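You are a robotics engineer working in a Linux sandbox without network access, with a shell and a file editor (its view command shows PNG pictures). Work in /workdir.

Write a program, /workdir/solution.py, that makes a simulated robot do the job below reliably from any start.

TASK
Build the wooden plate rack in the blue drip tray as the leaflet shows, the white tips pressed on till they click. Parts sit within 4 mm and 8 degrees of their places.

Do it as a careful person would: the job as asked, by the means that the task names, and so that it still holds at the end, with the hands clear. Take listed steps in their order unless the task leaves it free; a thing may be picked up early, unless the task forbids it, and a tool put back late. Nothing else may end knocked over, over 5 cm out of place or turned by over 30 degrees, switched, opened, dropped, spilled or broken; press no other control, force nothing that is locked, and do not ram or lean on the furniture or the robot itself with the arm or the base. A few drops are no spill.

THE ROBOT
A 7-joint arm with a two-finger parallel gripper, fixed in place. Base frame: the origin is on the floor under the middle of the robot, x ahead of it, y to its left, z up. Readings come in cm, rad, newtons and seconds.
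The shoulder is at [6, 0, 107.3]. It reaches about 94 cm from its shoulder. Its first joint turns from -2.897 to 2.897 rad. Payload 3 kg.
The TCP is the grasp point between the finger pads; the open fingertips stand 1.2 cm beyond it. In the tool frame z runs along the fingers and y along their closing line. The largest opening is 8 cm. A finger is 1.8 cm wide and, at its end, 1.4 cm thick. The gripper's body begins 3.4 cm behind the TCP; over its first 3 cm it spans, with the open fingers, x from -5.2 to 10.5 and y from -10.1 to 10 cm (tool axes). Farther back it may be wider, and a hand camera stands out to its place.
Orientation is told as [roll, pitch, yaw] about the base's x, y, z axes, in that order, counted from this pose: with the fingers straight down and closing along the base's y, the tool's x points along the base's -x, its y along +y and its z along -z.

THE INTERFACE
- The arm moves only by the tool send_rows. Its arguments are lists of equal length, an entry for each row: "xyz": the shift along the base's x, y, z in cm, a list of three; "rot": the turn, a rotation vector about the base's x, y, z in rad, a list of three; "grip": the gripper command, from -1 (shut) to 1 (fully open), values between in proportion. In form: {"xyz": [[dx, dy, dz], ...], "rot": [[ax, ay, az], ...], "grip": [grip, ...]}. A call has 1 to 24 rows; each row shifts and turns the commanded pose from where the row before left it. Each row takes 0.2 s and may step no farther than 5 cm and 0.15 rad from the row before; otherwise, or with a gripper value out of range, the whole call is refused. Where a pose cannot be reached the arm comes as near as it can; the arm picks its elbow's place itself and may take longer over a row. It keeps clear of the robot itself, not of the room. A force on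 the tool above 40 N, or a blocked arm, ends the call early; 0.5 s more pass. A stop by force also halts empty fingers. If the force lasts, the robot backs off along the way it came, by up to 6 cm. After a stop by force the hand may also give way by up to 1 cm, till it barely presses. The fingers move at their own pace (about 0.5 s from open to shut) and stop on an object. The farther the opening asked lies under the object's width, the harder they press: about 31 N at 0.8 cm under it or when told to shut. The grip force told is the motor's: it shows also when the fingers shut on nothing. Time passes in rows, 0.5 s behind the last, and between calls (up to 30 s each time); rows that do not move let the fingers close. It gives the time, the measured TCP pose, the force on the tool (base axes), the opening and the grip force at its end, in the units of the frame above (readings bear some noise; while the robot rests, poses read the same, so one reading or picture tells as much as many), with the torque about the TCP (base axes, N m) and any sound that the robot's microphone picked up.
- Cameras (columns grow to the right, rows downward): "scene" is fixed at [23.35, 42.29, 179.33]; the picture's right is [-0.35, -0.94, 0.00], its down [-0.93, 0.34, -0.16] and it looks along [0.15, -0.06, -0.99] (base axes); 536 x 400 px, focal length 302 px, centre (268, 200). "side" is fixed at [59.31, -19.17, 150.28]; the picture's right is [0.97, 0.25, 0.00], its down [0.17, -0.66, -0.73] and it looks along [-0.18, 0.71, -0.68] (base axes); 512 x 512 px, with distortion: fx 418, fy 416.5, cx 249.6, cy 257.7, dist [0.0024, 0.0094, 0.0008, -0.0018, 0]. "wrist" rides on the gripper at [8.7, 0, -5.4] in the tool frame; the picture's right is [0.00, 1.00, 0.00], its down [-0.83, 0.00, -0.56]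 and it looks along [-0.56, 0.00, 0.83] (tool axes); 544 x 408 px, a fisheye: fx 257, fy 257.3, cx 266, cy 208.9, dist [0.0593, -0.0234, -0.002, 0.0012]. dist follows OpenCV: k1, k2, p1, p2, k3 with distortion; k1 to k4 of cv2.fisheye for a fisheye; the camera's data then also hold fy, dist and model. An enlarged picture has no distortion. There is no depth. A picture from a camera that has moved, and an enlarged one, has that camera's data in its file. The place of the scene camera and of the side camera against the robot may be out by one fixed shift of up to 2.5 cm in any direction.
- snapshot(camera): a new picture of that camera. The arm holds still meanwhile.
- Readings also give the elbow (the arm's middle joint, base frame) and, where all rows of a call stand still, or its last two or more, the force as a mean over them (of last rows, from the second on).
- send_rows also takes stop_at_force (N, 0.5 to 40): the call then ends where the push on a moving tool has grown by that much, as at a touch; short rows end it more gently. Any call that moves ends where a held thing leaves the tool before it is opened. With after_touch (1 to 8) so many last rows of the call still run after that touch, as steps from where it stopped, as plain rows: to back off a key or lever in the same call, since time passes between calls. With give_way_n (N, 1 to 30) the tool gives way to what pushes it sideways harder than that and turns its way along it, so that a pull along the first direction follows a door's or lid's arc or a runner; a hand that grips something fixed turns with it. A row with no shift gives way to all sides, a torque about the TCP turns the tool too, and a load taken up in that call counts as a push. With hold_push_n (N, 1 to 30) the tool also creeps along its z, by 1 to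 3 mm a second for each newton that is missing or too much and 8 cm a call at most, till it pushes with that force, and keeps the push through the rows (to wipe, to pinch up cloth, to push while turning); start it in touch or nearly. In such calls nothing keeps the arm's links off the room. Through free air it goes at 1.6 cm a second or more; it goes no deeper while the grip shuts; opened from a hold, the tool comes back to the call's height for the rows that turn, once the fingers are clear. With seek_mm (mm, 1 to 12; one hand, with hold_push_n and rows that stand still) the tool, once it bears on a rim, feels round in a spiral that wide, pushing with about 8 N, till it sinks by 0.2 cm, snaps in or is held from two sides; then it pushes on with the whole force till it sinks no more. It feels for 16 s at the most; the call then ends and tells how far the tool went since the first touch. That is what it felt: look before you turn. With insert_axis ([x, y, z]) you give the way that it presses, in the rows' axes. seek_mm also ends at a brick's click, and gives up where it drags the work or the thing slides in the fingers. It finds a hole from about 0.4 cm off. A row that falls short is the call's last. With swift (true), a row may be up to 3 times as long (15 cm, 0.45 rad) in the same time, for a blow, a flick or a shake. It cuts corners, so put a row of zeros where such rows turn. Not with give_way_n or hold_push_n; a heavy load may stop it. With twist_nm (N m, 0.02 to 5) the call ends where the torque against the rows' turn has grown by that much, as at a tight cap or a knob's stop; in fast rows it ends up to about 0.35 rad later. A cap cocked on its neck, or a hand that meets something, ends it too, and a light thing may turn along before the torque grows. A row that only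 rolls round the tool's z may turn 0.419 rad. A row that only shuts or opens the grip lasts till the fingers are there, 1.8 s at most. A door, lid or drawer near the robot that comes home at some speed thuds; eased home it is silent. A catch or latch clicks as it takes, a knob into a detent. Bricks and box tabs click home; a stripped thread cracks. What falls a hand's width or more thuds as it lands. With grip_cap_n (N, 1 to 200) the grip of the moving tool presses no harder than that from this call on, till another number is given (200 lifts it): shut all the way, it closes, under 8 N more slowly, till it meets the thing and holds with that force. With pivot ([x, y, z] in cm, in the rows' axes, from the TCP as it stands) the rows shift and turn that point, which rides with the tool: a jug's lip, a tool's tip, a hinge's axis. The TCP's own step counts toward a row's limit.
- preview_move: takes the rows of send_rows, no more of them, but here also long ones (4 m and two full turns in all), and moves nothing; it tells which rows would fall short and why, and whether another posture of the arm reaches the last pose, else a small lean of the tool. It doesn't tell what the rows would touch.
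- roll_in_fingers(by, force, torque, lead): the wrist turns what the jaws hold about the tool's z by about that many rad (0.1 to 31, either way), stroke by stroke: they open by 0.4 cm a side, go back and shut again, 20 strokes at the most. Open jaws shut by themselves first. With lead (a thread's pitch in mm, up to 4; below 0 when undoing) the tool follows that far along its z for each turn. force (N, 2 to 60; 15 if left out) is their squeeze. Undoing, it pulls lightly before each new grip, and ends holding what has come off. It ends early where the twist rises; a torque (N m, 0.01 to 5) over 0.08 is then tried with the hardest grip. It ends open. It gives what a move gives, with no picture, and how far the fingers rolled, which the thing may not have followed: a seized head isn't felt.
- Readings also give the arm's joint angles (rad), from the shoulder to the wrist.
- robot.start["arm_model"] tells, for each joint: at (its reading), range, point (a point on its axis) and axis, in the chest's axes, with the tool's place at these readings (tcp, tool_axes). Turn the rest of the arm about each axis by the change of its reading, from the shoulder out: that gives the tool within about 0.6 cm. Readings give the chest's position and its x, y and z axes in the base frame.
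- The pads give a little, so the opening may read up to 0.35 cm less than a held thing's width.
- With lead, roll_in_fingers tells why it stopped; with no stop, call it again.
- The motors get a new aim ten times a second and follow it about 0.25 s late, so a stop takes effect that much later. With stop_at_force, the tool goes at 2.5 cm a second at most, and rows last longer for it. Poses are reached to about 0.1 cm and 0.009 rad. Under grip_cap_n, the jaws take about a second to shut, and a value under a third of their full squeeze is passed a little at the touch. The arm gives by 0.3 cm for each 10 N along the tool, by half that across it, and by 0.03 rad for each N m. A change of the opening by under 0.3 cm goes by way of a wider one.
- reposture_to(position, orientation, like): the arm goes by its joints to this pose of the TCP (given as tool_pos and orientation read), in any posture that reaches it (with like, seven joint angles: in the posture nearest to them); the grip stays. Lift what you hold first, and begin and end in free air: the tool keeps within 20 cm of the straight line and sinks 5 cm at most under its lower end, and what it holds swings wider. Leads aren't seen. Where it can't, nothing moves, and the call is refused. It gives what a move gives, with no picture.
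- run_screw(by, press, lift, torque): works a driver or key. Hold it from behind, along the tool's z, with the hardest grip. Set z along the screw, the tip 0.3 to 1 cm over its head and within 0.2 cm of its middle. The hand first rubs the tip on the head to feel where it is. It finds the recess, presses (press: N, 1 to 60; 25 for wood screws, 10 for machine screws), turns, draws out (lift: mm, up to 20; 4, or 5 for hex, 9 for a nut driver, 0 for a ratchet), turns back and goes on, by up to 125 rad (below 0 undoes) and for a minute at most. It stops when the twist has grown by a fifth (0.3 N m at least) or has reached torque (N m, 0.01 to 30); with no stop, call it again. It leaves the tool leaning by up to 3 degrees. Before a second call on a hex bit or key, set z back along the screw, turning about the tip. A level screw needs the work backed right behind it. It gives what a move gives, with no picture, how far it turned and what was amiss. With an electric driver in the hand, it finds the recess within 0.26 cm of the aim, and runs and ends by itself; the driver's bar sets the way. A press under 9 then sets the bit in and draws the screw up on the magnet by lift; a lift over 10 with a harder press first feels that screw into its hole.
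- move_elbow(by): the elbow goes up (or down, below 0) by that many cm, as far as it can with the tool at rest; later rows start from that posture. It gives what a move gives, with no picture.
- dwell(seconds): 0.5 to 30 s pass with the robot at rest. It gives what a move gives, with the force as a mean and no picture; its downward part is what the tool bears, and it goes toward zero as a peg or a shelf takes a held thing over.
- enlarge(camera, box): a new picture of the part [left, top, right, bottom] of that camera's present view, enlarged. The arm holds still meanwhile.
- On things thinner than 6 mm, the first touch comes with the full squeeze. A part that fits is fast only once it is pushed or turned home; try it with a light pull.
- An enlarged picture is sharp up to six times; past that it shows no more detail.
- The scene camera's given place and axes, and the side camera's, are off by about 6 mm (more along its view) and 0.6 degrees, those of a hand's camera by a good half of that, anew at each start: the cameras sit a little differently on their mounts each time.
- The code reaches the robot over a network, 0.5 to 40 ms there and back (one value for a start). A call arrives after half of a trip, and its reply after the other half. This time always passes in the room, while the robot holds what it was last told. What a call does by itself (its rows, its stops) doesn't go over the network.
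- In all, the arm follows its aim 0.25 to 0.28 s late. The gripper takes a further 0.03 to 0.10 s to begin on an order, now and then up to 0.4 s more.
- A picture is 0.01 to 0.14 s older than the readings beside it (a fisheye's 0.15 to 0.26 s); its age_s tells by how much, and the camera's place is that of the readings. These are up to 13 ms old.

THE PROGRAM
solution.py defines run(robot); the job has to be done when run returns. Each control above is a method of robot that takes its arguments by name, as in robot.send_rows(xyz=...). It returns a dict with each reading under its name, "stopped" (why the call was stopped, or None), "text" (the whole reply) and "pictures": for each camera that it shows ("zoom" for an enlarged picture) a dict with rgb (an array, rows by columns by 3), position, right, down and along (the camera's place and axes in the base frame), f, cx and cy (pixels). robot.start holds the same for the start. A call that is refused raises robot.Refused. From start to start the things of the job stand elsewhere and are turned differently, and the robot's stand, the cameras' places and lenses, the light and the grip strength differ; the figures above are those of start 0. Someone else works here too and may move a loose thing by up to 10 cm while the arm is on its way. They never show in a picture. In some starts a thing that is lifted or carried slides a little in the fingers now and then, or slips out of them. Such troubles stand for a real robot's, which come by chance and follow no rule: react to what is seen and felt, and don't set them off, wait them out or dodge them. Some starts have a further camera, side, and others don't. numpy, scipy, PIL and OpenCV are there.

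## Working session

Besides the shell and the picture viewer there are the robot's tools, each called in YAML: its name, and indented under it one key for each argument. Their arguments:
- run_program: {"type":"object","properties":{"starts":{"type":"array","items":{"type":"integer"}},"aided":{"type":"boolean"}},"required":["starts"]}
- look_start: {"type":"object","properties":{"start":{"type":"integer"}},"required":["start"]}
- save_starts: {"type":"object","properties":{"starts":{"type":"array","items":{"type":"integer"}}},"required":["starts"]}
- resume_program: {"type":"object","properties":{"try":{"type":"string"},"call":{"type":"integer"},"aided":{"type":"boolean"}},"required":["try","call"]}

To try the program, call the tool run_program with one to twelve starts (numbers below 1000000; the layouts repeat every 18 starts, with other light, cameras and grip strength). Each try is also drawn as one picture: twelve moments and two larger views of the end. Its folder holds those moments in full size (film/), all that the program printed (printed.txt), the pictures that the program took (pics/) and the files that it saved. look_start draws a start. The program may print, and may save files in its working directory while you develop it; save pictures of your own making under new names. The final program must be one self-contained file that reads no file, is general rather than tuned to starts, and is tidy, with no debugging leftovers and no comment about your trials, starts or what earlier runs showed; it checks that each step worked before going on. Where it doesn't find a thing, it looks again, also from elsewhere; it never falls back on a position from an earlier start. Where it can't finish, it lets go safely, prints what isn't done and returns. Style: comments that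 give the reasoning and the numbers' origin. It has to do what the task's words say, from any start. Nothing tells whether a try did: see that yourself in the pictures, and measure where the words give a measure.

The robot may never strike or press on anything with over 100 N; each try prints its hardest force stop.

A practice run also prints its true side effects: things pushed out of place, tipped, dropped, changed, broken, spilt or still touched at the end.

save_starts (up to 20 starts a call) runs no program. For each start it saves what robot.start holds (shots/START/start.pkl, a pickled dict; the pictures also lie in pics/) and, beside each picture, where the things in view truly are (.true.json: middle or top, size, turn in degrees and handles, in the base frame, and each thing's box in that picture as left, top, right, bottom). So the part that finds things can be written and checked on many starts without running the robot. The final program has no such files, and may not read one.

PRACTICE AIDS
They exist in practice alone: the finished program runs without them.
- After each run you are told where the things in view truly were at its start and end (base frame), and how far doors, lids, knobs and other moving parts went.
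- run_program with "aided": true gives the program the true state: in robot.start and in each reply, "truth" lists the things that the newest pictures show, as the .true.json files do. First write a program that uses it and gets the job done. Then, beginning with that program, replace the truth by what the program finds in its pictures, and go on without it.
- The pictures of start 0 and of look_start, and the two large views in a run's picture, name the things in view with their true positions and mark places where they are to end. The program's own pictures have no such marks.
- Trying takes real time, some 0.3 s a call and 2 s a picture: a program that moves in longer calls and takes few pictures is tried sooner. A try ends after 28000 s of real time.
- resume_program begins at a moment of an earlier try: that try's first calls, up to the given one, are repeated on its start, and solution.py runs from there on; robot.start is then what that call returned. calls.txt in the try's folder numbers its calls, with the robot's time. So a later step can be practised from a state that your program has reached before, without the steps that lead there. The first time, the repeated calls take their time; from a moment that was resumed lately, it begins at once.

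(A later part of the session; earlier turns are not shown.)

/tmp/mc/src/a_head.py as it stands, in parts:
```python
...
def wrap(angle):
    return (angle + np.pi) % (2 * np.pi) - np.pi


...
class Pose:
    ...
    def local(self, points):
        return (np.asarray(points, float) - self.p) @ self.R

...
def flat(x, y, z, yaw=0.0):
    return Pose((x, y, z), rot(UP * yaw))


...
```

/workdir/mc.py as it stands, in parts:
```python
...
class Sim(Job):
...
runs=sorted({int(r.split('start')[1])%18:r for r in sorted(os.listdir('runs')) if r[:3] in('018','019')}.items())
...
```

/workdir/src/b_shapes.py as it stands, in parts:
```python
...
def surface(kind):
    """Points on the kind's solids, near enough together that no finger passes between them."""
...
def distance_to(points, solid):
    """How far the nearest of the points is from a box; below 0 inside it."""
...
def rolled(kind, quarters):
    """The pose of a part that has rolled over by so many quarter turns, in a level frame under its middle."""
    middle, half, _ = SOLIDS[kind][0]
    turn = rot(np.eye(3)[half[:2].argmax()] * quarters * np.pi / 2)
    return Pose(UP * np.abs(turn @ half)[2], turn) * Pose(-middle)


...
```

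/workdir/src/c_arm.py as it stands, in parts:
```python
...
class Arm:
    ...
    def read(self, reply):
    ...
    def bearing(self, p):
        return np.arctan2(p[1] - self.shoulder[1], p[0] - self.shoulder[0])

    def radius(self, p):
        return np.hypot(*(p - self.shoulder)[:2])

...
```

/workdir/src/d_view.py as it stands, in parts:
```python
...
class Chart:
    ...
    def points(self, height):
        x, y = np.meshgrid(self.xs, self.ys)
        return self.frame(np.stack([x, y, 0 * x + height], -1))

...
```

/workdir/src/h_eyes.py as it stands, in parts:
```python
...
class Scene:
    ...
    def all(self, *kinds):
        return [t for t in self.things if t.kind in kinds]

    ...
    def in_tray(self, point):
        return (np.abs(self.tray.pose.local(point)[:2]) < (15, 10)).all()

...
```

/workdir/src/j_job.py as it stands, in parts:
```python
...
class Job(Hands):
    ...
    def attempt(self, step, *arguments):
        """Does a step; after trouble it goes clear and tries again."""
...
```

```bash
cd /workdir && cat src/b_shapes.py src/g_plan.py; cat mc.py
```

```text
# ---------------------------------------------------------------------------------------------
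# The parts' shapes, measured in calibrated close-ups. Each frame has its origin under the
# middle of the upright part; the tray's y points away from its ring.

TRAY_FLOOR, TRAY_WALL = 0.4, 1.6
RING_Y, RING_R, RING_TOP = -5.8, 3.3, 1.2
FOOT_X, FOOT_H, PIN_H = 12.5, 2.4, 1.6
FOOT_HOLE_Y, FRONT_PIN_Y, BACK_PIN_Y = -6.5, 0.5, 7.5
RAIL_H = 2.0
DOWEL_XS = (-9.0, -4.5, 0.0, 4.5, 9.0)
DOWEL_H, PEG_H, SPIGOT_H, TIP_H, CUP_H = 8.5, 11.8, 0.9, 1.87, 9.0
RAIL_HOLE, FOOT_HOLE = 1.72, 1.9  # the holes' depths
STAND_H, STAND_FLOOR = 2.7, 0.6
STAND_HOLES = [(x, y) for y in (-5.0, 0.0, 5.0) for x in (-2.5, 2.5)]
LEAFLET_LEAN = np.radians(32)

# Where in each kind of thing a rod can stand.
HOLES = {
    "stand": [(x, y, STAND_FLOOR) for x, y in STAND_HOLES],
    "rail": [(x, 0, RAIL_H - RAIL_HOLE) for x in DOWEL_XS],
    "foot": [(0, FOOT_HOLE_Y, FOOT_H - FOOT_HOLE)],
}
SHOULDER = (0, 0, PEG_H - SPIGOT_H)  # where a tip sits on a peg


def box(x0, x1, y0, y1, z0, z1):
    """A solid: its middle, its half sizes, and whether it is round about z."""
    low, high = np.array([x0, y0, z0], float), np.array([x1, y1, z1], float)
    return (low + high) / 2, np.abs(high - low) / 2, False


def rod(x, y, r, z0, z1):
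    return box(x - r, x + r, y - r, y + r, z0, z1)[:2] + (True,)


SOLIDS = {
    "tray": [box(-15.3, 15.3, -10.3, 10.3, 0, TRAY_FLOOR)]
    + [box(s * 15.0, s * 15.3, -10.3, 10.3, 0, TRAY_WALL) for s in (-1, 1)]
    + [box(-15.3, 15.3, s * 10.0, s * 10.3, 0, TRAY_WALL) for s in (-1, 1)]
    + [box(s * x, s * (x + 0.35), -8, 8, 0, 0.8) for s in (-1, 1) for x in (11.05, 13.6)],
    "ring": [rod(0, 0, RING_R, TRAY_FLOOR, RING_TOP)],
    "foot": [box(-1, 1, -9.85, 9.85, 0, FOOT_H)]
    + [rod(0, y, 0.4, FOOT_H, FOOT_H + PIN_H) for y in (FRONT_PIN_Y, BACK_PIN_Y)],
    "rail": [box(-14.3, 14.3, -1.1, 1.1, 0, RAIL_H)],
    "dowel": [rod(0, 0, 0.49, 0, DOWEL_H)],
    "peg": [rod(0, 0, 0.49, 0, PEG_H - SPIGOT_H), rod(0, 0, 0.34, PEG_H - SPIGOT_H, PEG_H)],
    "tip": [rod(0, 0, 0.8, 0, 1.45)],  # and a cone on that
    "cup": [rod(0, 0, 2.8, 0, CUP_H)],
    "stand": [box(-4.2, 4.2, -6.8, 6.8, 0, STAND_H)],
    "leaflet": [box(-21.3, 21.3, 0, 0.3, 0, 30.5)],
}

# Circles that show besides the solids' outlines: (x, y, z, radius). A bore begins 0.13 inside
# a face, where its countersink ends. Those with z under 0.5 show from below, the others from above.
CIRCLES = {
    "rail": [(x, 0, RAIL_H - 0.13, 0.515) for x in DOWEL_XS]
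    + [(x, 0, z, 0.445) for x in (-FOOT_X, FOOT_X) for z in (RAIL_H - 0.13, 0.13)],
    "foot": [(0, FOOT_HOLE_Y, FOOT_H - 0.13, 0.52)],
    "stand": [(x, y, STAND_H, 0.655) for x, y in STAND_HOLES],
    "cup": [(0, 0, CUP_H, 2.8), (0, 0, CUP_H, 2.49)],
    "ring": [(0, 0, RING_TOP, RING_R), (0, 0, RING_TOP, 2.97)],
    "tip": [(0, 0, TIP_H, 0.49)],
    "dowel": [(0, 0, DOWEL_H, 0.37)],
    "peg": [(0, 0, PEG_H, 0.24)],
}


def hand_solids(opening):
    """The gripper in the tool frame, from the data sheet and from side views of it."""
    w = opening / 2
    fingers = [b for s in (-1, 1) for b in (
        box(-0.9, 0.9, s * w, s * (w + 1.4), -0.7, 1.2),
        box(-1.0, 1.0, s * (w + 0.4), s * (w + 2.1), -1.6, -0.7),
        box(-1.1, 1.1, s * (w + 0.4), s * (w + 2.7), -3.4, -1.6))]
    body = [box(-2.2, 2.2, -10.2, 10.2, -6, -3.4), box(-3.2, 3.2, -10.4, 10.4, -11, -6),
            box(-5.3, -2.2, -4.5, 4.5, -8.5, -4.3),   # the box on its back
            box(7.9, 11.5, -1.5, 1.5, -8.5, -4.7),    # the camera
            box(3.2, 8.5, -0.7, 0.7, -10, -6.5),      # and its bracket
            box(-5, 5, -5, 5, -27, -11)]              # the wrist
    return fingers, body


def line_edge(a, b, gap=0.5):
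    """Points along an edge, with its direction at each."""
    a, b = np.array(a, float), np.array(b, float)
    n = max(int(np.linalg.norm(b - a) / gap), 8)
    share = (np.arange(n) + 1.0) / (n + 1)
    return a + share[:, None] * (b - a), np.tile(unit(b - a), (n, 1))


def arc_edge(x, y, z, r, middle=0.0, span=np.pi):
    n = int(np.clip(8 * span * np.sqrt(r / 0.5), 12, 48))
    a = middle + span * (2 * (np.arange(n) + 0.5) / n - 1)
    return (np.stack([x + r * np.cos(a), y + r * np.sin(a), z + 0 * a], 1),
            np.stack([-np.sin(a), np.cos(a), 0 * a], 1))


def box_edges(middle, half, eye):
    """The edges of the faces that are turned to the eye."""
    edges = []
    for i in range(3):
        j, k = (i + 1) % 3, (i + 2) % 3
        for sj, sk in itertools.product((-1, 1), repeat=2):
            if sj * (eye - middle)[j] > half[j] or sk * (eye - middle)[k] > half[k]:
                at, along = middle.copy(), np.eye(3)[i] * half[i]
                at[j] += sj * half[j]
                at[k] += sk * half[k]
                edges.append(line_edge(at - along, at + along))
    return edges


def rod_edges(middle, half, eye, chamfer):
    """A rod's outline: two flanks and an arc at each end. chamfer is (bottom, top)."""
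    (x, y, z), r = middle, half[0]
    ends = (z - half[2] + chamfer[0], z + half[2] - chamfer[1])
    toward = np.arctan2(eye[1] - y, eye[0] - x)
    spread = np.arccos(min(r / max(np.hypot(eye[0] - x, eye[1] - y), 1e-6), 1.0))
    edges = [line_edge(*[(x + r * np.cos(a), y + r * np.sin(a), e) for e in ends], gap=0.25)
             for a in (toward - spread, toward + spread) if spread > 0]
    for end, sign, cut in zip(ends, (-1, 1), chamfer):
        faces_eye = sign * (eye[2] - end) > 0
        side = (toward + np.pi, np.pi - spread) if faces_eye else (toward, spread)
        # Seen flatter than 45 degrees, the chamfer's inner rim makes the outline.
        grazing = abs(eye[2] - end) < np.hypot(eye[0] - x, eye[1] - y)
        if grazing:
            edges.append(arc_edge(x, y, end + sign * cut, r - cut, side[0], side[1] * 0.6))
        elif side[1] > 0:
            edges.append(arc_edge(x, y, end, r, side[0], side[1] * 0.9))
    return edges


def tray_edges(eye):
    """The tray's outline: the rounded rim of a far wall, the rounded foot of a near one."""
    edges = []
    for turn, reach, run in ((0, 15.31, 9.3), (1, 10.3, 14.3), (2, 15.31, 9.3), (3, 10.3, 14.3)):
        R = rot(UP * turn * np.pi / 2)
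        out, z = (reach, 1.47) if eye @ R[:, 0] < reach else (reach - 0.17, 0.18)
        edges.append(line_edge(R @ (out, -run, z), R @ (out, run, z)))
    return edges


RODS, BARS = ("dowel", "peg"), ("foot", "rail")
ROLLERS = (*RODS, "cup")  # these come to lie when they fall
ROUND = (*ROLLERS, "tip", "ring")
CHAMFERS = {"dowel": (0.19, 0.15), "peg": (0.19, 0.1), "foot": (0.0, 0.12), "tip": (0.08, 0.0), "cup": (0.2, 0.0)}


@functools.lru_cache(None)
def surface(kind):
    """Points on the kind's solids, near enough together that no finger passes between them."""
    gap, points = 0.7 if kind == "leaflet" else 0.4, []
    for middle, half, is_round in SOLIDS[kind]:
        grid = np.stack(np.meshgrid(*[np.linspace(-1, 1, int(2 * h / gap) + 2) for h in half]), -1).reshape(-1, 3)
        grid = grid[np.abs(grid).max(1) == 1]
        if is_round:
            grid[:, :2] = unit(grid[:, :2]) * np.abs(grid[:, :2]).max(1, keepdims=True)
        points.append(middle + half * grid[grid[:, 2] > -1])
    return np.vstack(points)


def distance_to(points, solid):
    """How far the nearest of the points is from a box; below 0 inside it."""
    if not len(points):
        return np.inf
    x, y, z = (np.abs(points - solid[0]) - solid[1]).T
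    outside = np.sqrt(np.maximum(x, 0) ** 2 + np.maximum(y, 0) ** 2 + np.maximum(z, 0) ** 2)
    return (outside + np.minimum(np.maximum(np.maximum(x, y), z), 0)).min()


def corners_of(solids):
    signs = np.array(list(itertools.product((-1, 1), repeat=3)))
    return np.vstack([middle + signs * half for middle, half, _ in solids])


@functools.lru_cache(None)
def rolled(kind, quarters):
    """The pose of a part that has rolled over by so many quarter turns, in a level frame under its middle."""
    middle, half, _ = SOLIDS[kind][0]
    turn = rot(np.eye(3)[half[:2].argmax()] * quarters * np.pi / 2)
    return Pose(UP * np.abs(turn @ half)[2], turn) * Pose(-middle)


def quarters_of(kind, pose):
    """By how many quarter turns a part at this pose has rolled over: 0 if it is upright."""
    if kind not in BARS:
        return int(pose.R[2, 2] < 0.8)
    return max(range(4), key=lambda quarters: pose.R[2] @ rolled(kind, quarters).R[2])


class Thing:
    """A part or an obstacle, with the pose at which it was last seen."""

    def __init__(self, kind, pose, home=None):
        self.kind, self.pose, self.solids = kind, pose, SOLIDS[kind]
        corners = corners_of(self.solids)
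        self.middle = (corners.min(0) + corners.max(0)) / 2
        self.size = np.linalg.norm(corners - self.middle, axis=1).max()
        self.home, self.riders = None, []  # what it stands in or on, and what stands in or on it
        self.settle_on(home)

    @property
    def quarters(self):
        return quarters_of(self.kind, self.pose)

    @property
    def centre(self):
        return self.pose(self.solids[0][0])

    def settle_on(self, home):
        if self.home:
            self.home.riders.remove(self)
        self.home = home
        if home:
            home.riders.append(self)

    def family(self):
        return [self] + [t for rider in self.riders for t in rider.family()]

    def move_to(self, pose):
        change = pose * self.pose.inv()
        for thing in self.family():
            thing.pose = change * thing.pose

    def points(self):
        return self.pose(surface(self.kind))

    def edges(self, eye):
        """Points and directions, in the thing's frame, of the edges that show from eye."""
        if self.kind == "tray":
            edges = tray_edges(eye)
        elif self.kind == "leaflet":
            edges = [line_edge((-21.3, 0, 0), (21.3, 0, 0))] + [line_edge((x, 0, 0), (x, 0, 15)) for x in (-21.3, 21.3)]
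        else:
            edges = [arc_edge(*c) for c in CIRCLES.get(self.kind, []) if (eye[2] > c[2]) == (c[2] > 0.5)]
            bottom, top = CHAMFERS.get(self.kind, (0, 0))
            for k, (middle, half, is_round) in enumerate(self.solids):
                # Pins and spigots rise from the first solid without a chamfer.
                edges += (rod_edges(middle, half, eye, (bottom * (k == 0), top)) if is_round
                          else box_edges(middle, half, eye))
        return np.vstack([e[0] for e in edges]), np.vstack([e[1] for e in edges])

    def corners(self):
        return self.pose(corners_of(self.solids))

    def gone_from(self, pose):
        """How far its corners are from where they were at that pose."""
        return np.linalg.norm(self.corners() - pose(corners_of(self.solids)), axis=1).max()

    def may_hide(self, eye, points):
        """A quick test with a ball round the thing."""
        way = unit(points - eye)
        to_middle = self.pose(self.middle) - eye
        return (np.linalg.norm(np.cross(way, to_middle), axis=1) < self.size + 0.1).any()


def blocked(eye, points, solid, margin):
    """Which of the sight lines from eye to points pass through a solid grown by margin."""
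    middle, half, is_round = solid
    start, way, half = eye - middle, (points - eye).T, half + margin
    way = np.where(np.abs(way) < 1e-9, 1e-9, way)
    enter, leave = 0.0, 1.0
    if is_round:
        a, b = way[0] ** 2 + way[1] ** 2, start[:2] @ way[:2]
        root = np.sqrt(np.maximum(b * b - a * (start[:2] @ start[:2] - half[0] ** 2), 0))
        enter, leave = np.maximum((-b - root) / a, 0), np.minimum((-b + root) / a, 1)
    for i in (2,) if is_round else (0, 1, 2):
        t0, t1 = (-half[i] - start[i]) / way[i], (half[i] - start[i]) / way[i]
        enter, leave = np.maximum(enter, np.minimum(t0, t1)), np.minimum(leave, np.maximum(t0, t1))
    return enter < leave


# ---------------------------------------------------------------------------------------------
# Choosing grips

WIDTHS = {"foot": 2.0, "rail": 2.2, "dowel": 1.0, "peg": 1.0, "tip": 1.6, "cup": 5.6,
          "ring": 0.4}  # the fingers go inside the ring, which takes them up to 2.2 apart
# Leaning the hand outward lengthens the reach by about 2 cm for each 0.1 rad.
TILTS = (0.0, 0.12, -0.12, 0.25, -0.25, 0.38, -0.38, 0.5, -0.5, 0.62, -0.62, 0.75)


class Grip:
    """The tool's pose in a part's frame, the width that it closes on, and how much it is disliked."""

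    def __init__(self, point, yaw, tilt, width, cost=0.0, floor=None, span=None):
        self.pose = hand_pose(point, yaw, tilt)
        if floor is not None:  # the fingertips' lowest corner stays at this height
            self.pose.p[2] = floor + 1.2 * np.cos(tilt) + 0.9 * abs(np.sin(tilt))
        self.width, self.cost = width, cost + 4 * abs(tilt) + 0.5 * (tilt != 0)
        self.span = span or width  # what the open fingers have to straddle


SHUT = Grip((0, 0, 0), 0, 0, 0.0)  # for pressing with the fingertips


def off_centre(by):
    """The cost of holding a bar off its centre of mass, where it may swing in the fingers."""
    return 12.0 + abs(by) if by else 0.0


def lying_grips(kind, quarters):
    """The ways to hold a part that has rolled over: from above and across it."""
    rest = rolled(kind, quarters)
    half = np.abs(rest.R @ SOLIDS[kind][0][1])
    along = half[:2].argmax()
    if kind in ROLLERS:
        # Their weight is nothing to the pads, so the very end will do if no more is free.
        # The fingertips pass 0.36 under a rod's axis; the cup is met at its axis, and leaves room to tilt more.
        end = half[along]
        floor, tilts = (0.13, TILTS + (0.69,)) if kind in RODS else (None, TILTS + (0.69, 0.87))
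        offsets = [(0, 1)] + [(s * by, cost) for s in (-1, 1) for by, cost in ((end - 1.2, 0), (end / 2, 1), (end, 12))]
    else:
        floor, tilts = 0.35, TILTS
        offsets = [(by, off_centre(by)) for by in ((0, 2, -2, 4, -4) if kind == "rail" else (-1.8, 2.8, -3.6, 4.8))]
    axis, width = np.eye(3)[along], 2 * half[1 - along]
    found = [Grip(axis * by + UP * half[2], along * np.pi / 2 + turn, tilt, width, cost, floor)
             for by, cost in offsets for turn in (0, np.pi) for tilt in tilts]
    if kind in RODS:
        # The closing fingers square a rod up, so one that lies across the reach can be taken askew.
        found += [Grip((0, 0, 0), np.pi / 2 + turn + skew, tilt, 1.0, 8 + 8 * abs(skew), floor,
                       span=1.0 / np.cos(skew) + 2.1 * abs(np.tan(skew)))
                  for skew in (-0.9, -0.45, 0.45, 0.9) for turn in (0, np.pi) for tilt in TILTS if abs(tilt) < 0.4]
    for grip in found:
        grip.pose = rest.inv() * grip.pose
    return found


@functools.lru_cache(None)
def grips(kind, quarters):
    """All ways to hold a kind of part, the best first."""
    if quarters:
        return sorted(lying_grips(kind, quarters), key=lambda grip: grip.cost)
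    found, width = [], WIDTHS[kind]
    for tilt in TILTS:
        if kind == "foot":
            # The fingertips must stay over the tray's wall, which stands 1.2 over its floor.
            found += [Grip((0, y, 0), yaw, tilt, width, off_centre(y), floor=1.42)
                      for y in (0, -2, 2, -4, 4, -6) for yaw in (np.pi / 2, -np.pi / 2)]
            # The middle pin is over the foot's centre of mass and can be held from any side.
            # The back pin is the last resort for a foot that is otherwise out of reach.
            # Closed along the foot, the pads keep that pin from tipping by their shape.
            found += [Grip((0, y, 0), yaw, tilt, 0.8, cost, floor=FOOT_H + 0.15)
                      for yaw in np.radians(np.arange(0, 360, 15))
                      for y, cost in ((FRONT_PIN_Y, 2.0), (BACK_PIN_Y, 26 + 8 * abs(np.sin(yaw))))]
        elif kind == "rail":
            found += [Grip((x, 0, 0), 0, tilt, width, off_centre(x), floor=0.35) for x in (0, 2, -2, 4, -4, 6, -6)]
        elif kind == "tip":
            found.append(Grip((0, 0, 0), 0, tilt, width, floor=0.2))
        elif kind == "ring":
            found.append(Grip((0, 0, 0), 0, tilt, width, 10 * abs(tilt), floor=TRAY_FLOOR + 0.18))
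        else:
            height = {"dowel": DOWEL_H - 1.4, "peg": PEG_H - SPIGOT_H - 1.0, "cup": CUP_H - 1.1}[kind]
            found.append(Grip((0, 0, height), 0, tilt, width))
    return sorted(found, key=lambda grip: grip.cost)


def end_for_end(pose, length):
    return pose * Pose(UP * length, rot((0, np.pi, 0)))


def alike(kind, pose):
    """The poses in which a part is just the same as in this one."""
    if kind in ROLLERS and quarters_of(kind, pose):  # the same side stays up; a dowel's ends are alike
        return [pose] + [end_for_end(pose, DOWEL_H)] * (kind == "dowel")
    turns = 24 if kind in ROUND else 2 if kind == "rail" else 1
    return [pose * flat(0, 0, 0, 2 * np.pi * k / turns) for k in range(turns)]


def is_fair(hand):
    """True if the hand tilts by 0.93 rad at most and its closing line is about level.

    Beyond that the wrist nears its joints' ends, and the forearm comes low.
    """
    return hand.R[2, 2] < -0.6 and abs(hand.R[2, 1]) < 0.35


class Site:
    """What is in the hand's way round one place."""

    def __init__(self, arm, bench, things, part, pose, reserve):
        self.arm, self.bench, self.part, self.reserve = arm, bench, part, reserve
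        # The ring takes the tray along, and all that stands in it.
        along, change = part.home.family() if part.kind == "ring" else [], pose * part.pose.inv()
        points = np.vstack([change(t.points()) if t in along else t.points() for t in things if t is not part])
        apart = np.linalg.norm((points - pose.p)[:, :2], axis=1)
        self.points = points[apart < 14 + 1.5 * part.size + 0.8 * (points[:, 2] - bench.top)]

    def judge(self, hand, grip, part_pose):
        """The cost of this pose of the hand (inf if it won't do), and the opening to use there.

        All things stand on the bench, so a hand that is clear here is also clear straight above.
        """
        if not is_fair(hand):
            return np.inf, None
        high = Pose((*hand.p[:2], self.bench.top + 26), hand.R)
        slack = min(self.arm.slack(hand), self.arm.slack(high) + 0.5)
        if slack < 0.4 + 2 * self.reserve or not self.arm.wrist_allows(hand, 0.1 + self.reserve / 2):
            return np.inf, None
        local = hand.local(self.points)
        own = hand.local(part_pose(surface(self.part.kind)))
        body = hand_solids(0)[1]
        free = min(min(distance_to(local, s), distance_to(own, s) + 0.2) for s in body)
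        corners = hand(corners_of(body))
        free = min(free, corners[:, 2].min() - self.bench.top - 0.6)
        if free < 0.15 + self.reserve:
            return np.inf, None
        cost = 1.5 * max(1.6 - free, 0) + 0.6 * max(3.0 - slack, 0) + 0.15 * abs(self.arm.twist(hand))
        low = corners[corners[:, 2] < self.bench.top + 3]
        cost += 3 * (self.bench.read(self.bench.room, low) == 0).any()  # a cloth may lie there
        local = local[(np.abs(local[:, 0]) < 2.0) & (np.abs(local[:, 1]) < 8)]
        best = np.inf, None
        for play in (0.9, 0.6, 0.4, 0.25):
            opening = min(grip.span + 2 * play, 8.0)
            # The fingers sweep all the way from this opening to the part.
            fingers = hand_solids(opening)[0] + hand_solids(grip.width)[0]
            gap = min(play, min(distance_to(local, s) for s in fingers))
            if gap >= self.reserve - 0.15:
                best = min(best, (cost + 3 * max(0.6 - gap, 0) + 0.3 * (0.9 - play), opening))
        return best

    def best(self, grip, pose):
        """The cheapest (cost, hand, opening) for this grip on the part at this pose."""
        found = np.inf, None, None
        for same in alike(self.part.kind, pose):
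            cost, opening = self.judge(same * grip.pose, grip, same)
            if cost < found[0]:
                found = cost, same * grip.pose, opening
        return found


def choose_grip(kind, stops, limit=np.inf):
    """The cheapest grip that serves at all stops, each a (site, pose of the part).

    Returns its cost, the grip, and the hand and the opening at the first stop.
    """
    best = limit, None, None, None
    for grip in grips(kind, quarters_of(kind, stops[0][1])):
        cost, first = grip.cost, None
        for site, pose in stops:
            if cost < best[0]:
                extra, *hand_and_opening = site.best(grip, pose)
                cost, first = cost + extra, first or hand_and_opening
        if cost < best[0]:
            best = cost, grip, *first
    return best


# planner-only Monte Carlo: a loose thing is moved by up to 10 cm just before it is taken
from lab import *
import lab,os
lab.note=lambda *a:0
class Rb:
    class Refused(Exception): pass
def scene_of(run):
    f=f'/tmp/scene_{run}.pkl'
    if not os.path.exists(f):
        R=recs(run); keys=sorted(R); k0=[k for k in keys if len([t for t in R[k][1] if t.kind=='tip'])==2][0]
        K=R[k0][1]; V=[R[k][0] for k in keys[:6]]
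        for v in V: v.mount=R[k0][0].mount
        b=Bench(K[0],V); b.map(V,K)
        pickle.dump(([(t.kind,t.pose.p,t.pose.R,K.index(t.home) if t.home else -1) for t in K],(b.top,b.chart.frame.p,b.chart.frame.R,b.colour,b.room,b.plain)),open(f,'wb'))
    return pickle.load(open(f,'rb'))
class Sim(Job):
    def __init__(s,run,seed,kind):
        n=int(run.split('start')[1]); rb=Rb(); rb.start=pickle.load(open(f'shots/{n%18}/start.pkl','rb')); super().__init__(rb)
        T,B=scene_of(run); sc=s.scene; sc.things=[Thing(k,Pose(p,R)) for k,p,R,_ in T]
        for t,x in zip(sc.things,T):
            if x[3]>=0: t.settle_on(sc.things[x[3]])
        sc.tray,sc.ring=sc.things[:2]; sc.tray_home=sc.tray.pose.p; b=sc.bench=Bench.__new__(Bench); b.top,p,R,b.colour,b.room,b.plain=B; b.chart=Chart(Pose(p,R),58,33,.25)
        s.places=lay_out(sc.tray); s.rng=np.random.default_rng(seed); s.kind=kind; s.skip=int(s.rng.integers(2)) if kind!='cup' else 0; s.log=[]; s.done=False
        sc.snapshot=lambda:None; sc.survey=lambda:None
    def travel(s,g): pass
    def look_for(s,p): pass
    def mover(s,t):
        sc=s.scene; old=t.pose; pts=np.vstack([o.points() for o in sc.things if o not in t.family()])
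        for _ in range(200):
            a=s.rng.uniform(0,2*np.pi); d=s.rng.uniform(3,10); new=flat(*(old.p+d*np.array([np.cos(a),np.sin(a),0])),old.yaw+s.rng.uniform(-.1,.1))
            loc=new.local(pts); loc[:,2]=.3
            if distance_to(loc,t.solids[0])>.3 and sc.bench.read(sc.bench.room,new(surface(t.kind))).min()>.3 and not sc.in_tray(new.p) and sc.arm.radius(new.p)<max(sc.arm.radius(old.p),82):
                t.move_to(new); s.log.append(('moved',t.kind,np.round(sc.tray.pose.local(new.p)[:2]).tolist(),round(sc.arm.radius(new.p)))); return
    def pick(s,part,goal):
        root=part.home if part.home and part.home.kind=='stand' else part
        if root.kind==s.kind and not s.done:
            s.skip-=1
            if s.skip<0: s.done=True; s.mover(root)
        _,g,h,o=s.plan(part,part.pose,goal())
        if g is None: raise Cramped('no way '+part.kind)
        s.arm.pose=h; s.arm.width=g.width-.1; part.settle_on(None); s.arm.hold(part,h.inv()*part.pose)
    def put(s,place):
        part=s.arm.held; s.hand_for(place.pose()); s.arm.hold(None); part.pose=place.pose(); part.settle_on(place.hosts[0] if place.hosts else None)
        if place not in s.places: s.log.append(('aside',part.kind))
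    def is_in_place(s,p,v): return True
    def stroke(s,part,poses): part.move_to(part.pose.shifted(poses[-1].p-poses[0].p)); s.log.append('drag')
    def slide_tray(s,shift):
        swept,in_way=s.sweep(shift)
        for t in in_way: s.set_aside(t,taken=s.scene.bench.gaps(swept)<1.3)
        r=s.scene.ring
        for t in s.scene.all(*LOOSE):
            if t.home is None and any((np.abs(s.scene.tray.pose.shifted(k*shift).local(t.points())[:,:2])<(15.3,10.3)).all(1).any() for k in np.linspace(0,1,8)): s.log.append('HIT')
        if s.plan(r,r.pose,r.pose.shifted(shift))[1] is None: raise Cramped('ring')
        s.scene.tray.move_to(s.scene.tray.pose.shifted(shift)); s.log.append(('slide',round(np.linalg.norm(shift),1)))
import io,contextlib
runs=sorted({int(r.split('start')[1])%18:r for r in sorted(os.listdir('runs')) if r[:3] in('018','019')}.items())
if __name__=='__main__':
  for seed in range(int(sys.argv[1]),int(sys.argv[2]),int(sys.argv[3])):
    lay,run=runs[seed%18]; kind=('foot','rail','stand','tip','cup')[seed//18%5]; t0=time.time(); j=Sim(run,seed,kind); out=io.StringIO()
    with contextlib.redirect_stdout(out):
        try: j.build(); ok=np.linalg.norm(j.drawn)<5
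        except GivenUp: ok=False
    print(seed,lay,'ok' if ok else 'FAIL',sum(p.part is not None for p in j.places),j.log,set(out.getvalue().split('\n'))-{''},round(time.time()-t0),flush=True)
```

```bash
cd /workdir && cat src/i_hands.py; cat lab.py | head -40; cat t32.py
```

```text
# ---------------------------------------------------------------------------------------------
# Picking and placing

class Place:
    """Where a part is to go: at a spot on its hosts, or in the base frame if it has none.

    A host is a thing, or another place and so the part in that. depth is how far the part sinks in.
    """

    def __init__(self, name, kind, under, spot, depth=0.0, quarters=0):
        self.name, self.kind, self.under, self.spot, self.depth = name, kind, under, spot, depth
        self.rest = rolled(kind, quarters) if quarters else Pose()
        self.part = None

    @property
    def hosts(self):
        return [host.part if isinstance(host, Place) else host for host in self.under]

    def pose(self):
        if len(self.hosts) == 2:  # a rail goes from pin to pin
            left, right = (host.pose(self.spot) for host in self.hosts)
            return flat(*(left + right) / 2, np.arctan2(*(right - left)[1::-1]))
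        return (self.hosts[0].pose if self.hosts else Pose()) * flat(*self.spot) * self.rest


def least_turn(a, b):
    """The least turn that takes the direction a to b."""
    axis = np.cross(a, b)
    return rot(unit(axis) * np.arctan2(np.linalg.norm(axis), a @ b))


GIVE = 0.03  # cm along the tool for each N, from the data sheet


class Hands:
    """Takes parts and puts them down, by sight and by touch."""

    def __init__(self, robot):
        self.robot = robot
        self.arm = Arm(robot)
        self.scene = Scene(robot, self.arm)
        self.reserve = 0.25  # the room that a plan keeps for a grip that comes out a little off

    def site(self, part, pose, things=None, reserve=None):
        reserve = self.reserve if reserve is None else reserve
        return Site(self.arm, self.scene.bench, things or self.scene.things, part, pose, reserve)

    def plan(self, part, *poses, limit=np.inf):
        """choose_grip for a part that is to be held at all these poses."""
        return choose_grip(part.kind, [(self.site(part, pose), pose) for pose in poses], limit)

    # ----- moving

    def hang(self, hand):
        """How far the hand, or what it holds, reaches under the TCP."""
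        arm = self.arm
        points = corners_of(sum(hand_solids(arm.opening), []))
        swing = 0.0
        if arm.held:
            points = np.vstack([points, arm.seat(corners_of(arm.held.solids))])
            if arm.held.kind in BARS:  # held off its middle, it may dip at one end
                swing = np.clip(4 * (np.hypot(*arm.seat.inv().p[:2]) - 1), 0, 10)
        return swing - (points @ hand.R[2]).min()

    def above(self, hand):
        """The pose over this one at which the hand and its load pass over all things."""
        tops = [t.corners()[:, 2].max() for t in self.scene.things if t.kind != "leaflet" and t is not self.arm.held]
        top = max(tops + [self.scene.bench.top + STAND_FLOOR + PEG_H])
        return hand.raised(max(top + self.hang(hand) + 2.5 - hand.p[2], 0))

    def travel(self, goal):
        """Goes up, across and to rest over the goal."""
        start = self.above(self.arm.pose)
        self.scene.fly(self.above(goal), start if start.p[2] > self.arm.pose.p[2] + 0.5 else None)

    def feel_down(self, goal, force, fine):
        """Goes to the goal and gives up at a touch; over the last `fine` cm at 1 cm a second."""
        arm = self.arm
        if fine and arm.pose.p[2] - goal.p[2] > fine + 0.3:
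            if not arm.move(goal.raised(fine), step=0.5, stop_at_force=force):
                return False
        return arm.move(goal, step=0.2 if fine else 0.5, rest=1 if fine else 3, stop_at_force=force)

    def lower(self, goal, fine=0.0):
        """Goes down to the goal through what should be free air. False if it isn't."""
        # The jolt of starting can pass for a touch; a real one comes again at the same height.
        height = np.inf
        while not self.feel_down(goal, 5, fine):
            note("touch", goal.local(self.arm.pose.p), self.arm.reply["contact_force"])
            if self.arm.pose.p[2] > height - 0.3:
                return False
            height = self.arm.pose.p[2]
        return True

    # ----- picking

    def sight(self, part, view):
        """Measures a part that is to be picked. False if it isn't where it was."""
        scene = self.scene
        if part.home and part.home.kind in ("stand", "tray"):
            scene.measure(part.home, [view])
        if part.kind in BARS:
            scan_along(part, [view], scene.things)
        if part.kind in RODS and not part.quarters:
            share, count = scene.measure_rod(part, [view])
        else:
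            share, count = scene.measure(part, [view], 0.1 if part.home else 0.2)
        note("sight", part.kind, share, count)
        return matches(part, share, count)

    def reach_for(self, part, goal):
        """Brings the open hand over the part, for a grip that also serves at goal()."""
        arm, scene = self.arm, self.scene
        for _ in range(5):
            _, grip, hand, opening = self.plan(part, part.pose, goal())
            if grip is None:
                raise Cramped(f"there is no way to take the {part.kind}")
            before, arm.opening = part.pose, opening
            self.travel(hand)
            view = scene.snapshot()
            scene.refresh(view)
            seen, moved = self.sight(part, view), part.gone_from(before) > 1.5
            if seen and not moved:
                hand = part.pose * before.inv() * hand
                if np.isfinite(self.site(part, part.pose, reserve=0).judge(hand, grip, part.pose)[0]):
                    return grip, hand
            elif not moved:
                self.look_for(part)
        if part.kind in RODS:
            raise Lost(part, "is not in its hole")
        raise Trouble(f"the {part.kind} does not stay in sight")

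    def approach(self, part, goal):
        """Brings the fingers to the part. Returns the grip and the hand's pose for it."""
        arm = self.arm
        grip, hand = self.reach_for(part, goal)
        note("pick", part.kind, grip.pose.p, hand_angles(hand), arm.opening, arm.slack(hand), arm.twist(hand))
        near = hand.raised(part.corners()[:, 2].max() + 2.4 - hand.p[2])
        if not (arm.move(Pose((*near.p[:2], arm.pose.p[2]), near.R)) and self.lower(near)):
            raise Trouble(f"the hand touched something over the {part.kind}")
        # A last look from close by, since a loose thing may be moved at any time.
        before = part.pose
        if not self.sight(part, self.scene.snapshot()) or part.gone_from(before) > 0.8:
            raise Trouble(f"the {part.kind} is no longer where it was")
        note("near", before.local(part.pose.p), rotvec(before.R.T @ part.pose.R)[2])
        near, hand = (part.pose * before.inv() * pose for pose in (near, hand))
        # Round a lying rod, the fingertips may just touch the bench.
        if not (arm.trim(near, 0.08) and (self.lower(hand, 0.6) or arm.pose.p[2] < hand.p[2] + 0.15)):
            raise Trouble(f"the hand touched something on its way to the {part.kind}")
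        return grip, hand

    def pick(self, part, goal):
        arm = self.arm
        grip, hand = self.approach(part, goal)
        opening = arm.opening
        arm.grip(0.0)
        note("grip", arm.width, arm.reply["grasp_force"], arm.reply["contact_force"], hand.local(arm.pose.p))
        if abs(arm.width - grip.width + 0.1) > 0.35:
            arm.grip(opening)
            raise Trouble(f"the fingers did not close on the {part.kind}")
        part.pose = min(alike(part.kind, part.pose), key=lambda pose: np.abs((pose * grip.pose).R - hand.R).sum())
        if grip.span > grip.width:  # the fingers have squared it up
            square = np.cross(hand.R[:, 1], part.pose.R[:, 1])
            turn = least_turn(part.pose.R[:, 2], unit(square * (square @ part.pose.R[:, 2])))
            part.pose = Pose(part.centre, turn) * Pose(-part.centre) * part.pose
        # The fingers have centred the part between them.
        seat = arm.pose.inv() * part.pose
        seat.p[1] = hand.local(part.pose.p)[1]
        part.settle_on(None)
        arm.hold(part, seat)

    def look_for(self, part):
        """Looks round for a part, or for what it stands in, that is not where it was."""
        scene, root = self.scene, part
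        if part.quarters:
            raise Lost(part, "is not where it lay")
        while root.home:
            root = root.home
        self.travel(self.arm.pose)
        views = []
        for twist in (0.0, 1.2, -1.2):
            views.append(scene.view_from(scene.station(root.pose.p, 34, 0.2, twist)))
            if scene.follow(root, views):
                note("followed", root.kind, root.pose.p)
                return
        if root.kind in ("tray", "stand"):
            raise Trouble(f"the {root.kind} is not to be seen")
        raise Lost(root, "is not where it was")

    def look_round(self, point, thing=None):
        """Views of a point on the bench from three sides; enlarged, if they are to show one thing."""
        scene, views = self.scene, []
        self.travel(self.arm.pose)
        for twist in (-1.5, 0.0, 1.5):
            scene.fly(scene.station(np.append(point[:2], scene.bench.top), 32, 0.35, twist))
            views.append(scene.enlarge(np.vstack([thing.corners() + 2, thing.corners() - 2])) if thing
                         else scene.snapshot())
        return views

    def recover(self, part):
        """Looks for a lost part: where it was last known, then all over the bench."""
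        scene = self.scene
        self.arm.opening = 8.0  # wide open, the fingers hide the least
        for point in (part.centre, *scene.tray.pose([(0, -4, 0), (-28, -4, 0), (28, -4, 0)])):
            views = self.look_round(point)
            scene.refresh(views[1])  # the fall may have shifted something else
            if scene.seek(part, views, point) and scene.seek(part, self.look_round(part.centre, part), part.centre):
                if part.kind == "rail" and part.quarters % 2:
                    self.tell_flanks(part)
                note("recovered", part.kind, part.quarters, part.centre, part.pose.R[2])
                scene.lost.remove(part)
                scene.things.append(part)
                return
        part.settle_on(None)
        print(f"The lost {part.kind} is not to be seen.")

    def tell_flanks(self, rail):
        """Finds out which way the holes of a rail on its side face. They show only from low down."""
        scene, middle = self.scene, rail.centre
        ways = rail.pose, Pose(middle, rot(UP * np.pi)) * Pose(-middle) * rail.pose
        near, far = sorted(ways, key=lambda pose: pose.R[:, 2] @ self.arm.outward(middle))
        twist = wrap(np.arctan2(*-near.R[1::-1, 2]) - self.arm.bearing(middle))
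        view = scene.view_from(scene.station(middle, 26, 0.0, twist))
        shades = view.sample(view.project(near([(x, 0, RAIL_H) for x in np.linspace(-9, 9, 9)]))[None])[0, :, 0]
        note("flank", shades[1::2].mean() - shades[::2].mean())
        # From here, the holes are 0.5 darker than the wood between them; its figure gives under 0.05.
        rail.pose = near if shades[1::2].mean() - shades[::2].mean() > 0.15 else far

    def stroke(self, part, poses):
        """Presses the shut fingertips on a part with some 5 N, goes through the poses and finds the part anew."""
        arm, start = self.arm, poses[0]
        arm.opening = 0.0
        self.travel(start)
        if not (self.lower(start.raised(0.6)) and arm.trim(start.raised(0.6))):
            raise Trouble("the hand touched something over a fallen part")
        self.feel_down(start.raised(-0.5), 2.5, 9)
        sink = arm.pose.p[2] - start.p[2] - 5 * GIVE
        note("stroke", sink)
        arm.move(start.raised(sink), rest=1)
        arm.move(*[pose.raised(sink) for pose in poses[1:]], step=0.4, rest=1, stop_at_force=20)
        self.scene.lose(part)
        self.recover(part)

    def straighten(self, rod, views):
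        """Stands a rod of the rack upright if the views show that it leans in its hole. True if it did lean."""
        arm, upright, top = self.arm, rod.pose, rod.family()[-1]
        leans = matches(rod, *self.scene.measure_rod(rod, views)) and rod.gone_from(upright) > 0.4
        note("leans", leans, rod.gone_from(upright))
        try:
            if leans:
                _, hand = self.approach(top, lambda: top.pose)
                opening = arm.opening
                arm.grip(0.0)
                arm.move(upright * rod.pose.inv() * hand, step=0.2, rest=2, stop_at_force=10)
                arm.grip(opening)
        finally:
            rod.move_to(upright)
        return leans

    # ----- placing

    def check_seat(self, views):
        """Measures how the held part sits in the fingers: as gripped, slid down, or also turned.

        True if one of these matches the pictures.
        """
        arm, part = self.arm, self.arm.held
        tool, results = views[-1].tool, []
        level = Pose(tool.p, tool.R @ rot((0, hand_angles(tool)[1], 0)).T)  # its z points down
        # One camera hardly tells depth, so a freer fit has to match clearly better to be believed.
        # Each way is (slide downward, spread of the fit, penalty).
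        ways = [(0.0, (0.08, 0.03, 0.08, 0.005, 0.01, 0.01), 0.0),
                (0.0, (0.5, 0.03, 0.7, 0.005, 0.12, 0.01), 0.12)]
        slides = (0.35, 0.7, 1.05) + (-0.35, -0.7) * (part.kind in RODS)  # a rim can push a rod up
        ways += [(slide, (0.08, 0.03, 0.15, 0.005, 0.01, 0.01), 0.06) for slide in slides]
        if part.kind == "foot" and arm.width < 1:  # held by a pin, it can also turn about that
            ways.append((0.0, (0.1, 0.03, 0.5, 0.005, 0.04, 0.12), 0.09))
        if part.kind in RODS and abs(arm.seat.R[2, 2]) < 0.7:  # held across the pads' corners, it swings easily
            level.p = (tool * arm.seat)(UP * arm.seat.inv().p[2])
            ways.append((0.0, (0.05, 0.03, 0.05, 0.005, 0.14, 0.01), 0.03))
        for slide, spread, penalty in ways:
            part.pose = (tool * arm.seat).raised(-slide)
            share, _ = locate(Freedom([part], level, spread), views, self.scene.things)
            results.append((share - penalty, tool.inv() * part.pose))
        share, seat = max(results, key=lambda result: result[0])
        note("seat", part.kind, [(r[0], r[1].p - arm.seat.p, rotvec(r[1].R @ arm.seat.R.T)[1]) for r in (results[0], (share, seat))], _)
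        arm.hold(part, seat if share > MATCH else arm.seat)
        return share > MATCH

    def present_grip(self):
        grip = Grip((0, 0, 0), 0, 0, self.arm.width + 0.1)
        grip.pose = self.arm.seat.inv()
        return grip

    def hand_for(self, pose):
        """The best pose of the hand that puts the held part there, and the opening to let go with."""
        part = self.arm.held
        _, hand, opening = self.site(part, pose, reserve=0).best(self.present_grip(), pose)
        if hand is None:
            raise Trouble(f"the {part.kind} cannot be put down as it is held")
        return hand, opening

    def aim(self, pose):
        """The pose of the hand nearest to the present one that puts the held part there."""
        arm, part = self.arm, self.arm.held
        now = arm.pose * arm.seat
        if part.kind in ROUND and not quarters_of(part.kind, pose):
            pose = Pose(pose.p, least_turn(now.R[:, 2], pose.R[:, 2]) @ now.R)
        else:
            pose = max(alike(part.kind, pose), key=lambda p: (p.R * now.R).sum())
        return pose * arm.seat.inv()

    def measure_hosts(self, place, views):
        """True if all that the part is to go into shows where it was."""
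        old = [host.pose for host in place.hosts]  #!
        shares = [self.scene.measure_well(host, views) for host in place.hosts]
        note("host", [(h.kind, s, o.local(h.pose.p), rotvec(o.R.T @ h.pose.R)) for h, s, o in zip(place.hosts, shares, old)])
        return all(share >= MATCH or count < 12 for share, count in shares)

    def carry_to(self, place):
        """Brings the held part over its place, as that lies now. Returns the opening to let go with."""
        scene = self.scene
        for _ in range(4):
            before = place.pose()
            hand, opening = self.hand_for(before)
            self.travel(hand)
            view = scene.snapshot()
            scene.refresh(view)
            if np.linalg.norm(place.pose().p - before.p) > 1.0:
                continue
            if place.hosts and place.hosts[0].home:  # each push shifts the light tray a little
                scene.measure(scene.tray, [view])
            if self.measure_hosts(place, [view]):
                return opening
            self.look_for(place.hosts[0])
        raise Trouble(f"the place of the {place.name} does not stay in sight")

    def line_up(self, place):
        """Measures part and place close together. Returns the hand's pose with the part seated."""
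        arm, scene, part = self.arm, self.scene, self.arm.held
        # From 2 cm over the mouth, the camera sees past the part's lower end into it.
        over = self.aim(place.pose()).raised(place.depth + 2.0)
        if arm.pose.p[2] > over.p[2]:
            clear = arm.move(Pose((*over.p[:2], arm.pose.p[2]), over.R)) and self.lower(over)
        else:
            clear = arm.move(arm.pose.raised(over.p[2] - arm.pose.p[2]), over, step=1.0, rest=3)
        if not clear:
            raise Trouble(f"the {part.kind} touched something over its place")
        near = np.vstack([part.corners(), place.pose()([(x, y, 0) for x in (-2.5, 2.5) for y in (-2.5, 2.5)])])
        views = [scene.snapshot() if part.kind in BARS else scene.enlarge(near)]
        if not self.check_seat(views) and place.depth:
            raise Trouble(f"the {part.kind} does not sit in the fingers as it should")
        if not self.measure_hosts(place, views):
            raise Trouble(f"the place of the {place.name} is not where it was")
        return self.aim(place.pose())

    def push(self, hand, force):
        """Lowers the part till it bears with this force. Returns how far it stays over its seat."""
        arm = self.arm
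        self.feel_down(hand.raised(-0.7 - 2 * GIVE * force), force, 9)
        note("down", force, arm.pose.p - hand.p, arm.reply["contact_force"], rotvec(arm.pose.R @ hand.R.T))
        return arm.pose.p[2] - hand.p[2]

    def feel_round(self, radius):
        """Bears on the rim with some 7 N and goes round a small circle, so that the part drops in."""
        middle = self.arm.pose.raised(-7 * GIVE)
        circle = [middle.shifted(radius * np.array([np.cos(a), np.sin(a), 0])) for a in np.arange(11) * np.pi / 5]
        self.arm.move(*circle, middle, rest=1)

    def insert(self, hand, place, radius):
        """Sets the part into its place. True if it is home."""
        arm = self.arm
        mouth = hand.raised(place.depth + 0.4)
        arm.move(mouth.raised(1.2))
        if self.lower(mouth):
            arm.trim(mouth, 0.06)
        note("mouth", mouth.local(arm.pose.p), rotvec(arm.pose.R @ mouth.R.T), arm.reply["contact_force"])
        if not place.depth:
            return abs(self.push(hand, 4)) < 0.6
        # A foot that misses its channel stands 0.4 high on a rib; the others stay higher still.
        home = 0.25 if place.kind == "foot" else 0.45
        arm.sounds = ""
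        short = self.push(hand, 10)
        if short > home:
            self.feel_round(radius)
            short = self.push(hand, 14)
        if place.kind == "tip":
            for force in (16, 24, 34):
                if "snap" not in arm.sounds and short > -0.9:
                    short = self.push(hand, force)
            return "snap" in arm.sounds
        return -0.8 < short < home  # deeper than that, it has gone past its place

    def put(self, place):
        """Puts the held part at the place and lets go."""
        arm, part = self.arm, self.arm.held
        opening = self.carry_to(place)
        if not any(self.insert(self.line_up(place), place, radius) for radius in (0.12, 0.2, 0.3)):
            raise Trouble(f"the {place.name} did not go in")
        pose = self.aim(place.pose()) * arm.seat
        if arm.reply["contact_force"][2] > 5:
            arm.move(arm.pose.raised(GIVE * arm.reply["contact_force"][2]))
        arm.hold(None)
        arm.grip(opening)
        part.pose = pose
        part.settle_on(place.hosts[0] if place.hosts else None)
        self.travel(arm.pose)
import pickle,json,sys,glob,time
exec(''.join(open(f).read() for f in sorted(glob.glob('/workdir/src/*.py'))))
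from mont import mont
def truth(s):
    th={}
    for f in glob.glob(f'/workdir/shots/{s%18}/pics/*.true.json'):
        for t in json.load(open(f))['things']: th[(t['name'],tuple(t['centre']))]=t
    return list(th.values())
def load(s,run='009'):
    log,w,p,o=pickle.load(open(glob.glob(f'/workdir/runs/{"009" if s<9 else "010"}_start{s}/log.pkl')[0],'rb'))
    m=Mount(hand_pose(p,o[2],o[1],o[0]),w)
    return m,[View(pic,m,tcp,width) for pic,tcp,width in log]
def bgr(v): return np.ascontiguousarray(v.picture['rgb'][:,:,::-1])
np.set_printoptions(precision=3,suppress=True,linewidth=200)
def overlay(v,things,others=None,k=1):
    im=bgr(v).copy()
    if k!=1: im=cv2.resize(im,None,fx=k,fy=k,interpolation=cv2.INTER_CUBIC)
    for t in things:
        P,_=visible_edges(t,v,others if others is not None else things)
        for u,w in (v.project(t.pose(P))+.5)*k-.5: cv2.circle(im,(int(round(u*16)),int(round(w*16))),10,(0,0,255),-1,cv2.LINE_AA,4)
    return im
def true_things(s):
    o=[]
    for t in truth(s):
        k=t['name'].split()[-1]
        o.append(Thing(k,flat(*t['centre'][:2],t['foot_top_z'][0],np.radians(t['yaw']))))
    return o
def calibrated(s):
    m,V=load(s); T=true_things(s); tray=[t for t in T if t.kind=='tray'][0]
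    fit([Freedom([tray],tray.pose,(1,1,1,0,0,.03))],V[:3]+V[3::2],[],m,(0.6,.4,.3,.15,.08))
    R=[t for t in T if t.kind=='rail']
    for t in R: t.pose=t.pose.raised(tray.pose.p[2]-74)
    fit([Freedom(R+[tray],tray.pose,(0,0,1,0,0,0))]+[on_bench(t,1,.05) for t in R+[tray]],V[4::2],T,m,(.2,.12,.08,.04,.03,.03))
    m.doubt=.2
    return m,V,tray
def recs(run):
    out={}
    for n,pic,p,op,(a,b,c,d),T,h in pickle.load(open(glob.glob(f'/workdir/runs/{run}/recs.pkl')[0],'rb')):
        m=Mount.__new__(Mount); m.told=Pose(a,b); m.true=Pose(c,d); m.doubt=.2
        K=[Thing(k,Pose(q,R)) for k,q,R,_ in T]
from mc import *
for s in (0,7,9):
    rb=Rb(); rb.start=pickle.load(open(f'shots/{s}/start.pkl','rb')); a=Arm(rb)
    print(rb.start['arm_model']['range'][5],rb.start['joint angles'][5],a.bend(a.pose),a.most_bend,a.wrist_back,a.wrist_aside)
R=recs('030_start9')
print([(k,round(a.most_bend-a.bend(v.tool),2),round(a.radius(v.tool.p))) for k,(v,_,_) in R.items() if 60<k<110])
import collections
for run in sorted(os.listdir('runs')):
    if run[:3]=='026':
        R=recs(run); print(run,round(min(a.most_bend-a.bend(v.tool) for v,_,_ in R.values()),2),sum('out of reach' in l for l in open(f'runs/{run}/notes.txt')),end='; ')
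```

```bash
cd /workdir && cat > t33.py <<'EOF'
from mc import *
import copy
def ready(lay,run):
    j=Sim(run,0,'none'); allp=j.places
    with contextlib.redirect_stdout(io.StringIO()):
        for place in allp[:-1]:
            j.attempt(j.bring,place)
            if place.name.startswith("dowel 5"): j.attempt(j.return_tray)
    return j
tot=ok=0
for lay,run in runs[int(sys.argv[1])::int(sys.argv[2])]:
    j=ready(lay,run); sc=j.scene; cup=sc.all('cup')[0]; old=cup.pose; rng=np.random.default_rng(lay)
    pts=np.vstack([o.points() for o in sc.things if o is not cup]); res=[]
    for k in range(4):
        for _ in range(300):
            a=rng.uniform(0,2*np.pi); d=rng.uniform(2,10); new=flat(*(old.p+d*np.array([np.cos(a),np.sin(a),0])),rng.uniform(0,2*np.pi))*rolled('cup',1)
            if distance_to(new.local(pts),cup.solids[0])>.1 and sc.bench.read(sc.bench.room,new(surface('cup'))).min()>0 and not sc.in_tray(new((0,0,4.5))): break
        j2=copy.deepcopy(j); j2.scene.snapshot=lambda:None
        c=j2.scene.all('cup')[0]; c.pose=new; out=io.StringIO(); t0=time.time(); r=round(j2.arm.radius(c.centre))
        with contextlib.redirect_stdout(out):
            try: j2.attempt(j2.bring,j2.places[-1]); good=True
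            except GivenUp: good=False
        tot+=1; ok+=good
        print(lay,k,good,'r',r,'yaw',round(np.degrees(wrap(np.arctan2(*new.R[1::-1,2])-j2.arm.bearing(new.p)))),j2.log[len(j.log):],set(out.getvalue().split('\n'))-{''},round(time.time()-t0),flush=True)
print(ok,tot)
EOF
export OMP_NUM_THREADS=1; (timeout 560 python3 t33.py 0 4 > o1.txt 2>&1 &) ; timeout 560 python3 t33.py 1 4 > o2.txt 2>&1; sleep 5; cat o1.txt o2.txt
```

```text
0 0 False r 83 yaw -105 [] {'Trouble: there is no way to take the cup.'} 10
0 1 False r 95 yaw -148 [] {'Trouble: there is no way to take the cup.'} 3
0 2 True r 79 yaw 83 [('aside', 'cup'), ('aside', 'cup')] {'Trouble: there is no room to set the cup aside.'} 99
0 3 True r 87 yaw 148 [] set() 1
4 0 False r 93 yaw -120 [] {'Trouble: there is no way to take the cup.'} 4
4 1 False r 96 yaw 24 [] {'Trouble: there is no way to take the cup.'} 4
4 2 True r 89 yaw -157 [('aside', 'cup')] {'Trouble: there is no way to take the cup.'} 6
4 3 True r 83 yaw -124 [('aside', 'cup'), ('aside', 'cup')] {'Trouble: there is no room to set the cup aside.'} 18
8 0 True r 75 yaw 166 [('aside', 'cup')] set() 44
8 1 True r 65 yaw -160 ['drag', ('aside', 'cup')] set() 38
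8 2 True r 77 yaw -27 [('aside', 'cup')] set() 45
1 0 True r 60 yaw 50 [] set() 1
1 1 True r 58 yaw 100 [] set() 1
1 2 True r 54 yaw 38 [('aside', 'cup'), ('aside', 'cup')] set() 20
1 3 True r 59 yaw 160 [('aside', 'cup'), ('aside', 'cup')] set() 30
5 0 False r 87 yaw 71 [] {'Trouble: there is no way to take the cup.'} 5
5 1 False r 90 yaw 15 [] {'Trouble: there is no room to set the cup aside.'} 57
5 2 False r 88 yaw -109 [] {'Trouble: there is no way to take the cup.'} 5
5 3 False r 95 yaw -37 [] {'Trouble: there is no way to take the cup.'} 4
9 0 False r 88 yaw 106 [] {'Trouble: there is no way to take the cup.'} 5
9 1 True r 84 yaw -144 [('aside', 'cup')] set() 7
9 2 False r 89 yaw -104 [] {'Trouble: there is no way to take the cup.'} 4
9 3 False r 83 yaw -100 [] {'Trouble: there is no way to take the cup.'} 7
13 0 True r 90 yaw 180 [('aside', 'cup')] set() 6
13 1 False r 89 yaw -140 [] {'Trouble: there is no way to take the cup.'} 6
13 2 True r 86 yaw -151 [('aside', 'cup')] set() 7
13 3 True r 92 yaw 177 [] set() 1
17 0 True r 80 yaw 101 [('aside', 'cup'), ('aside', 'cup')] set() 13
17 1 True r 77 yaw 33 [('aside', 'cup'), ('aside', 'cup')] {'Trouble: there is no room to set the cup aside.'} 97
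17 2 True r 82 yaw 115 [] set() 1
17 3 True r 88 yaw -168 [] set() 1
12 20
```

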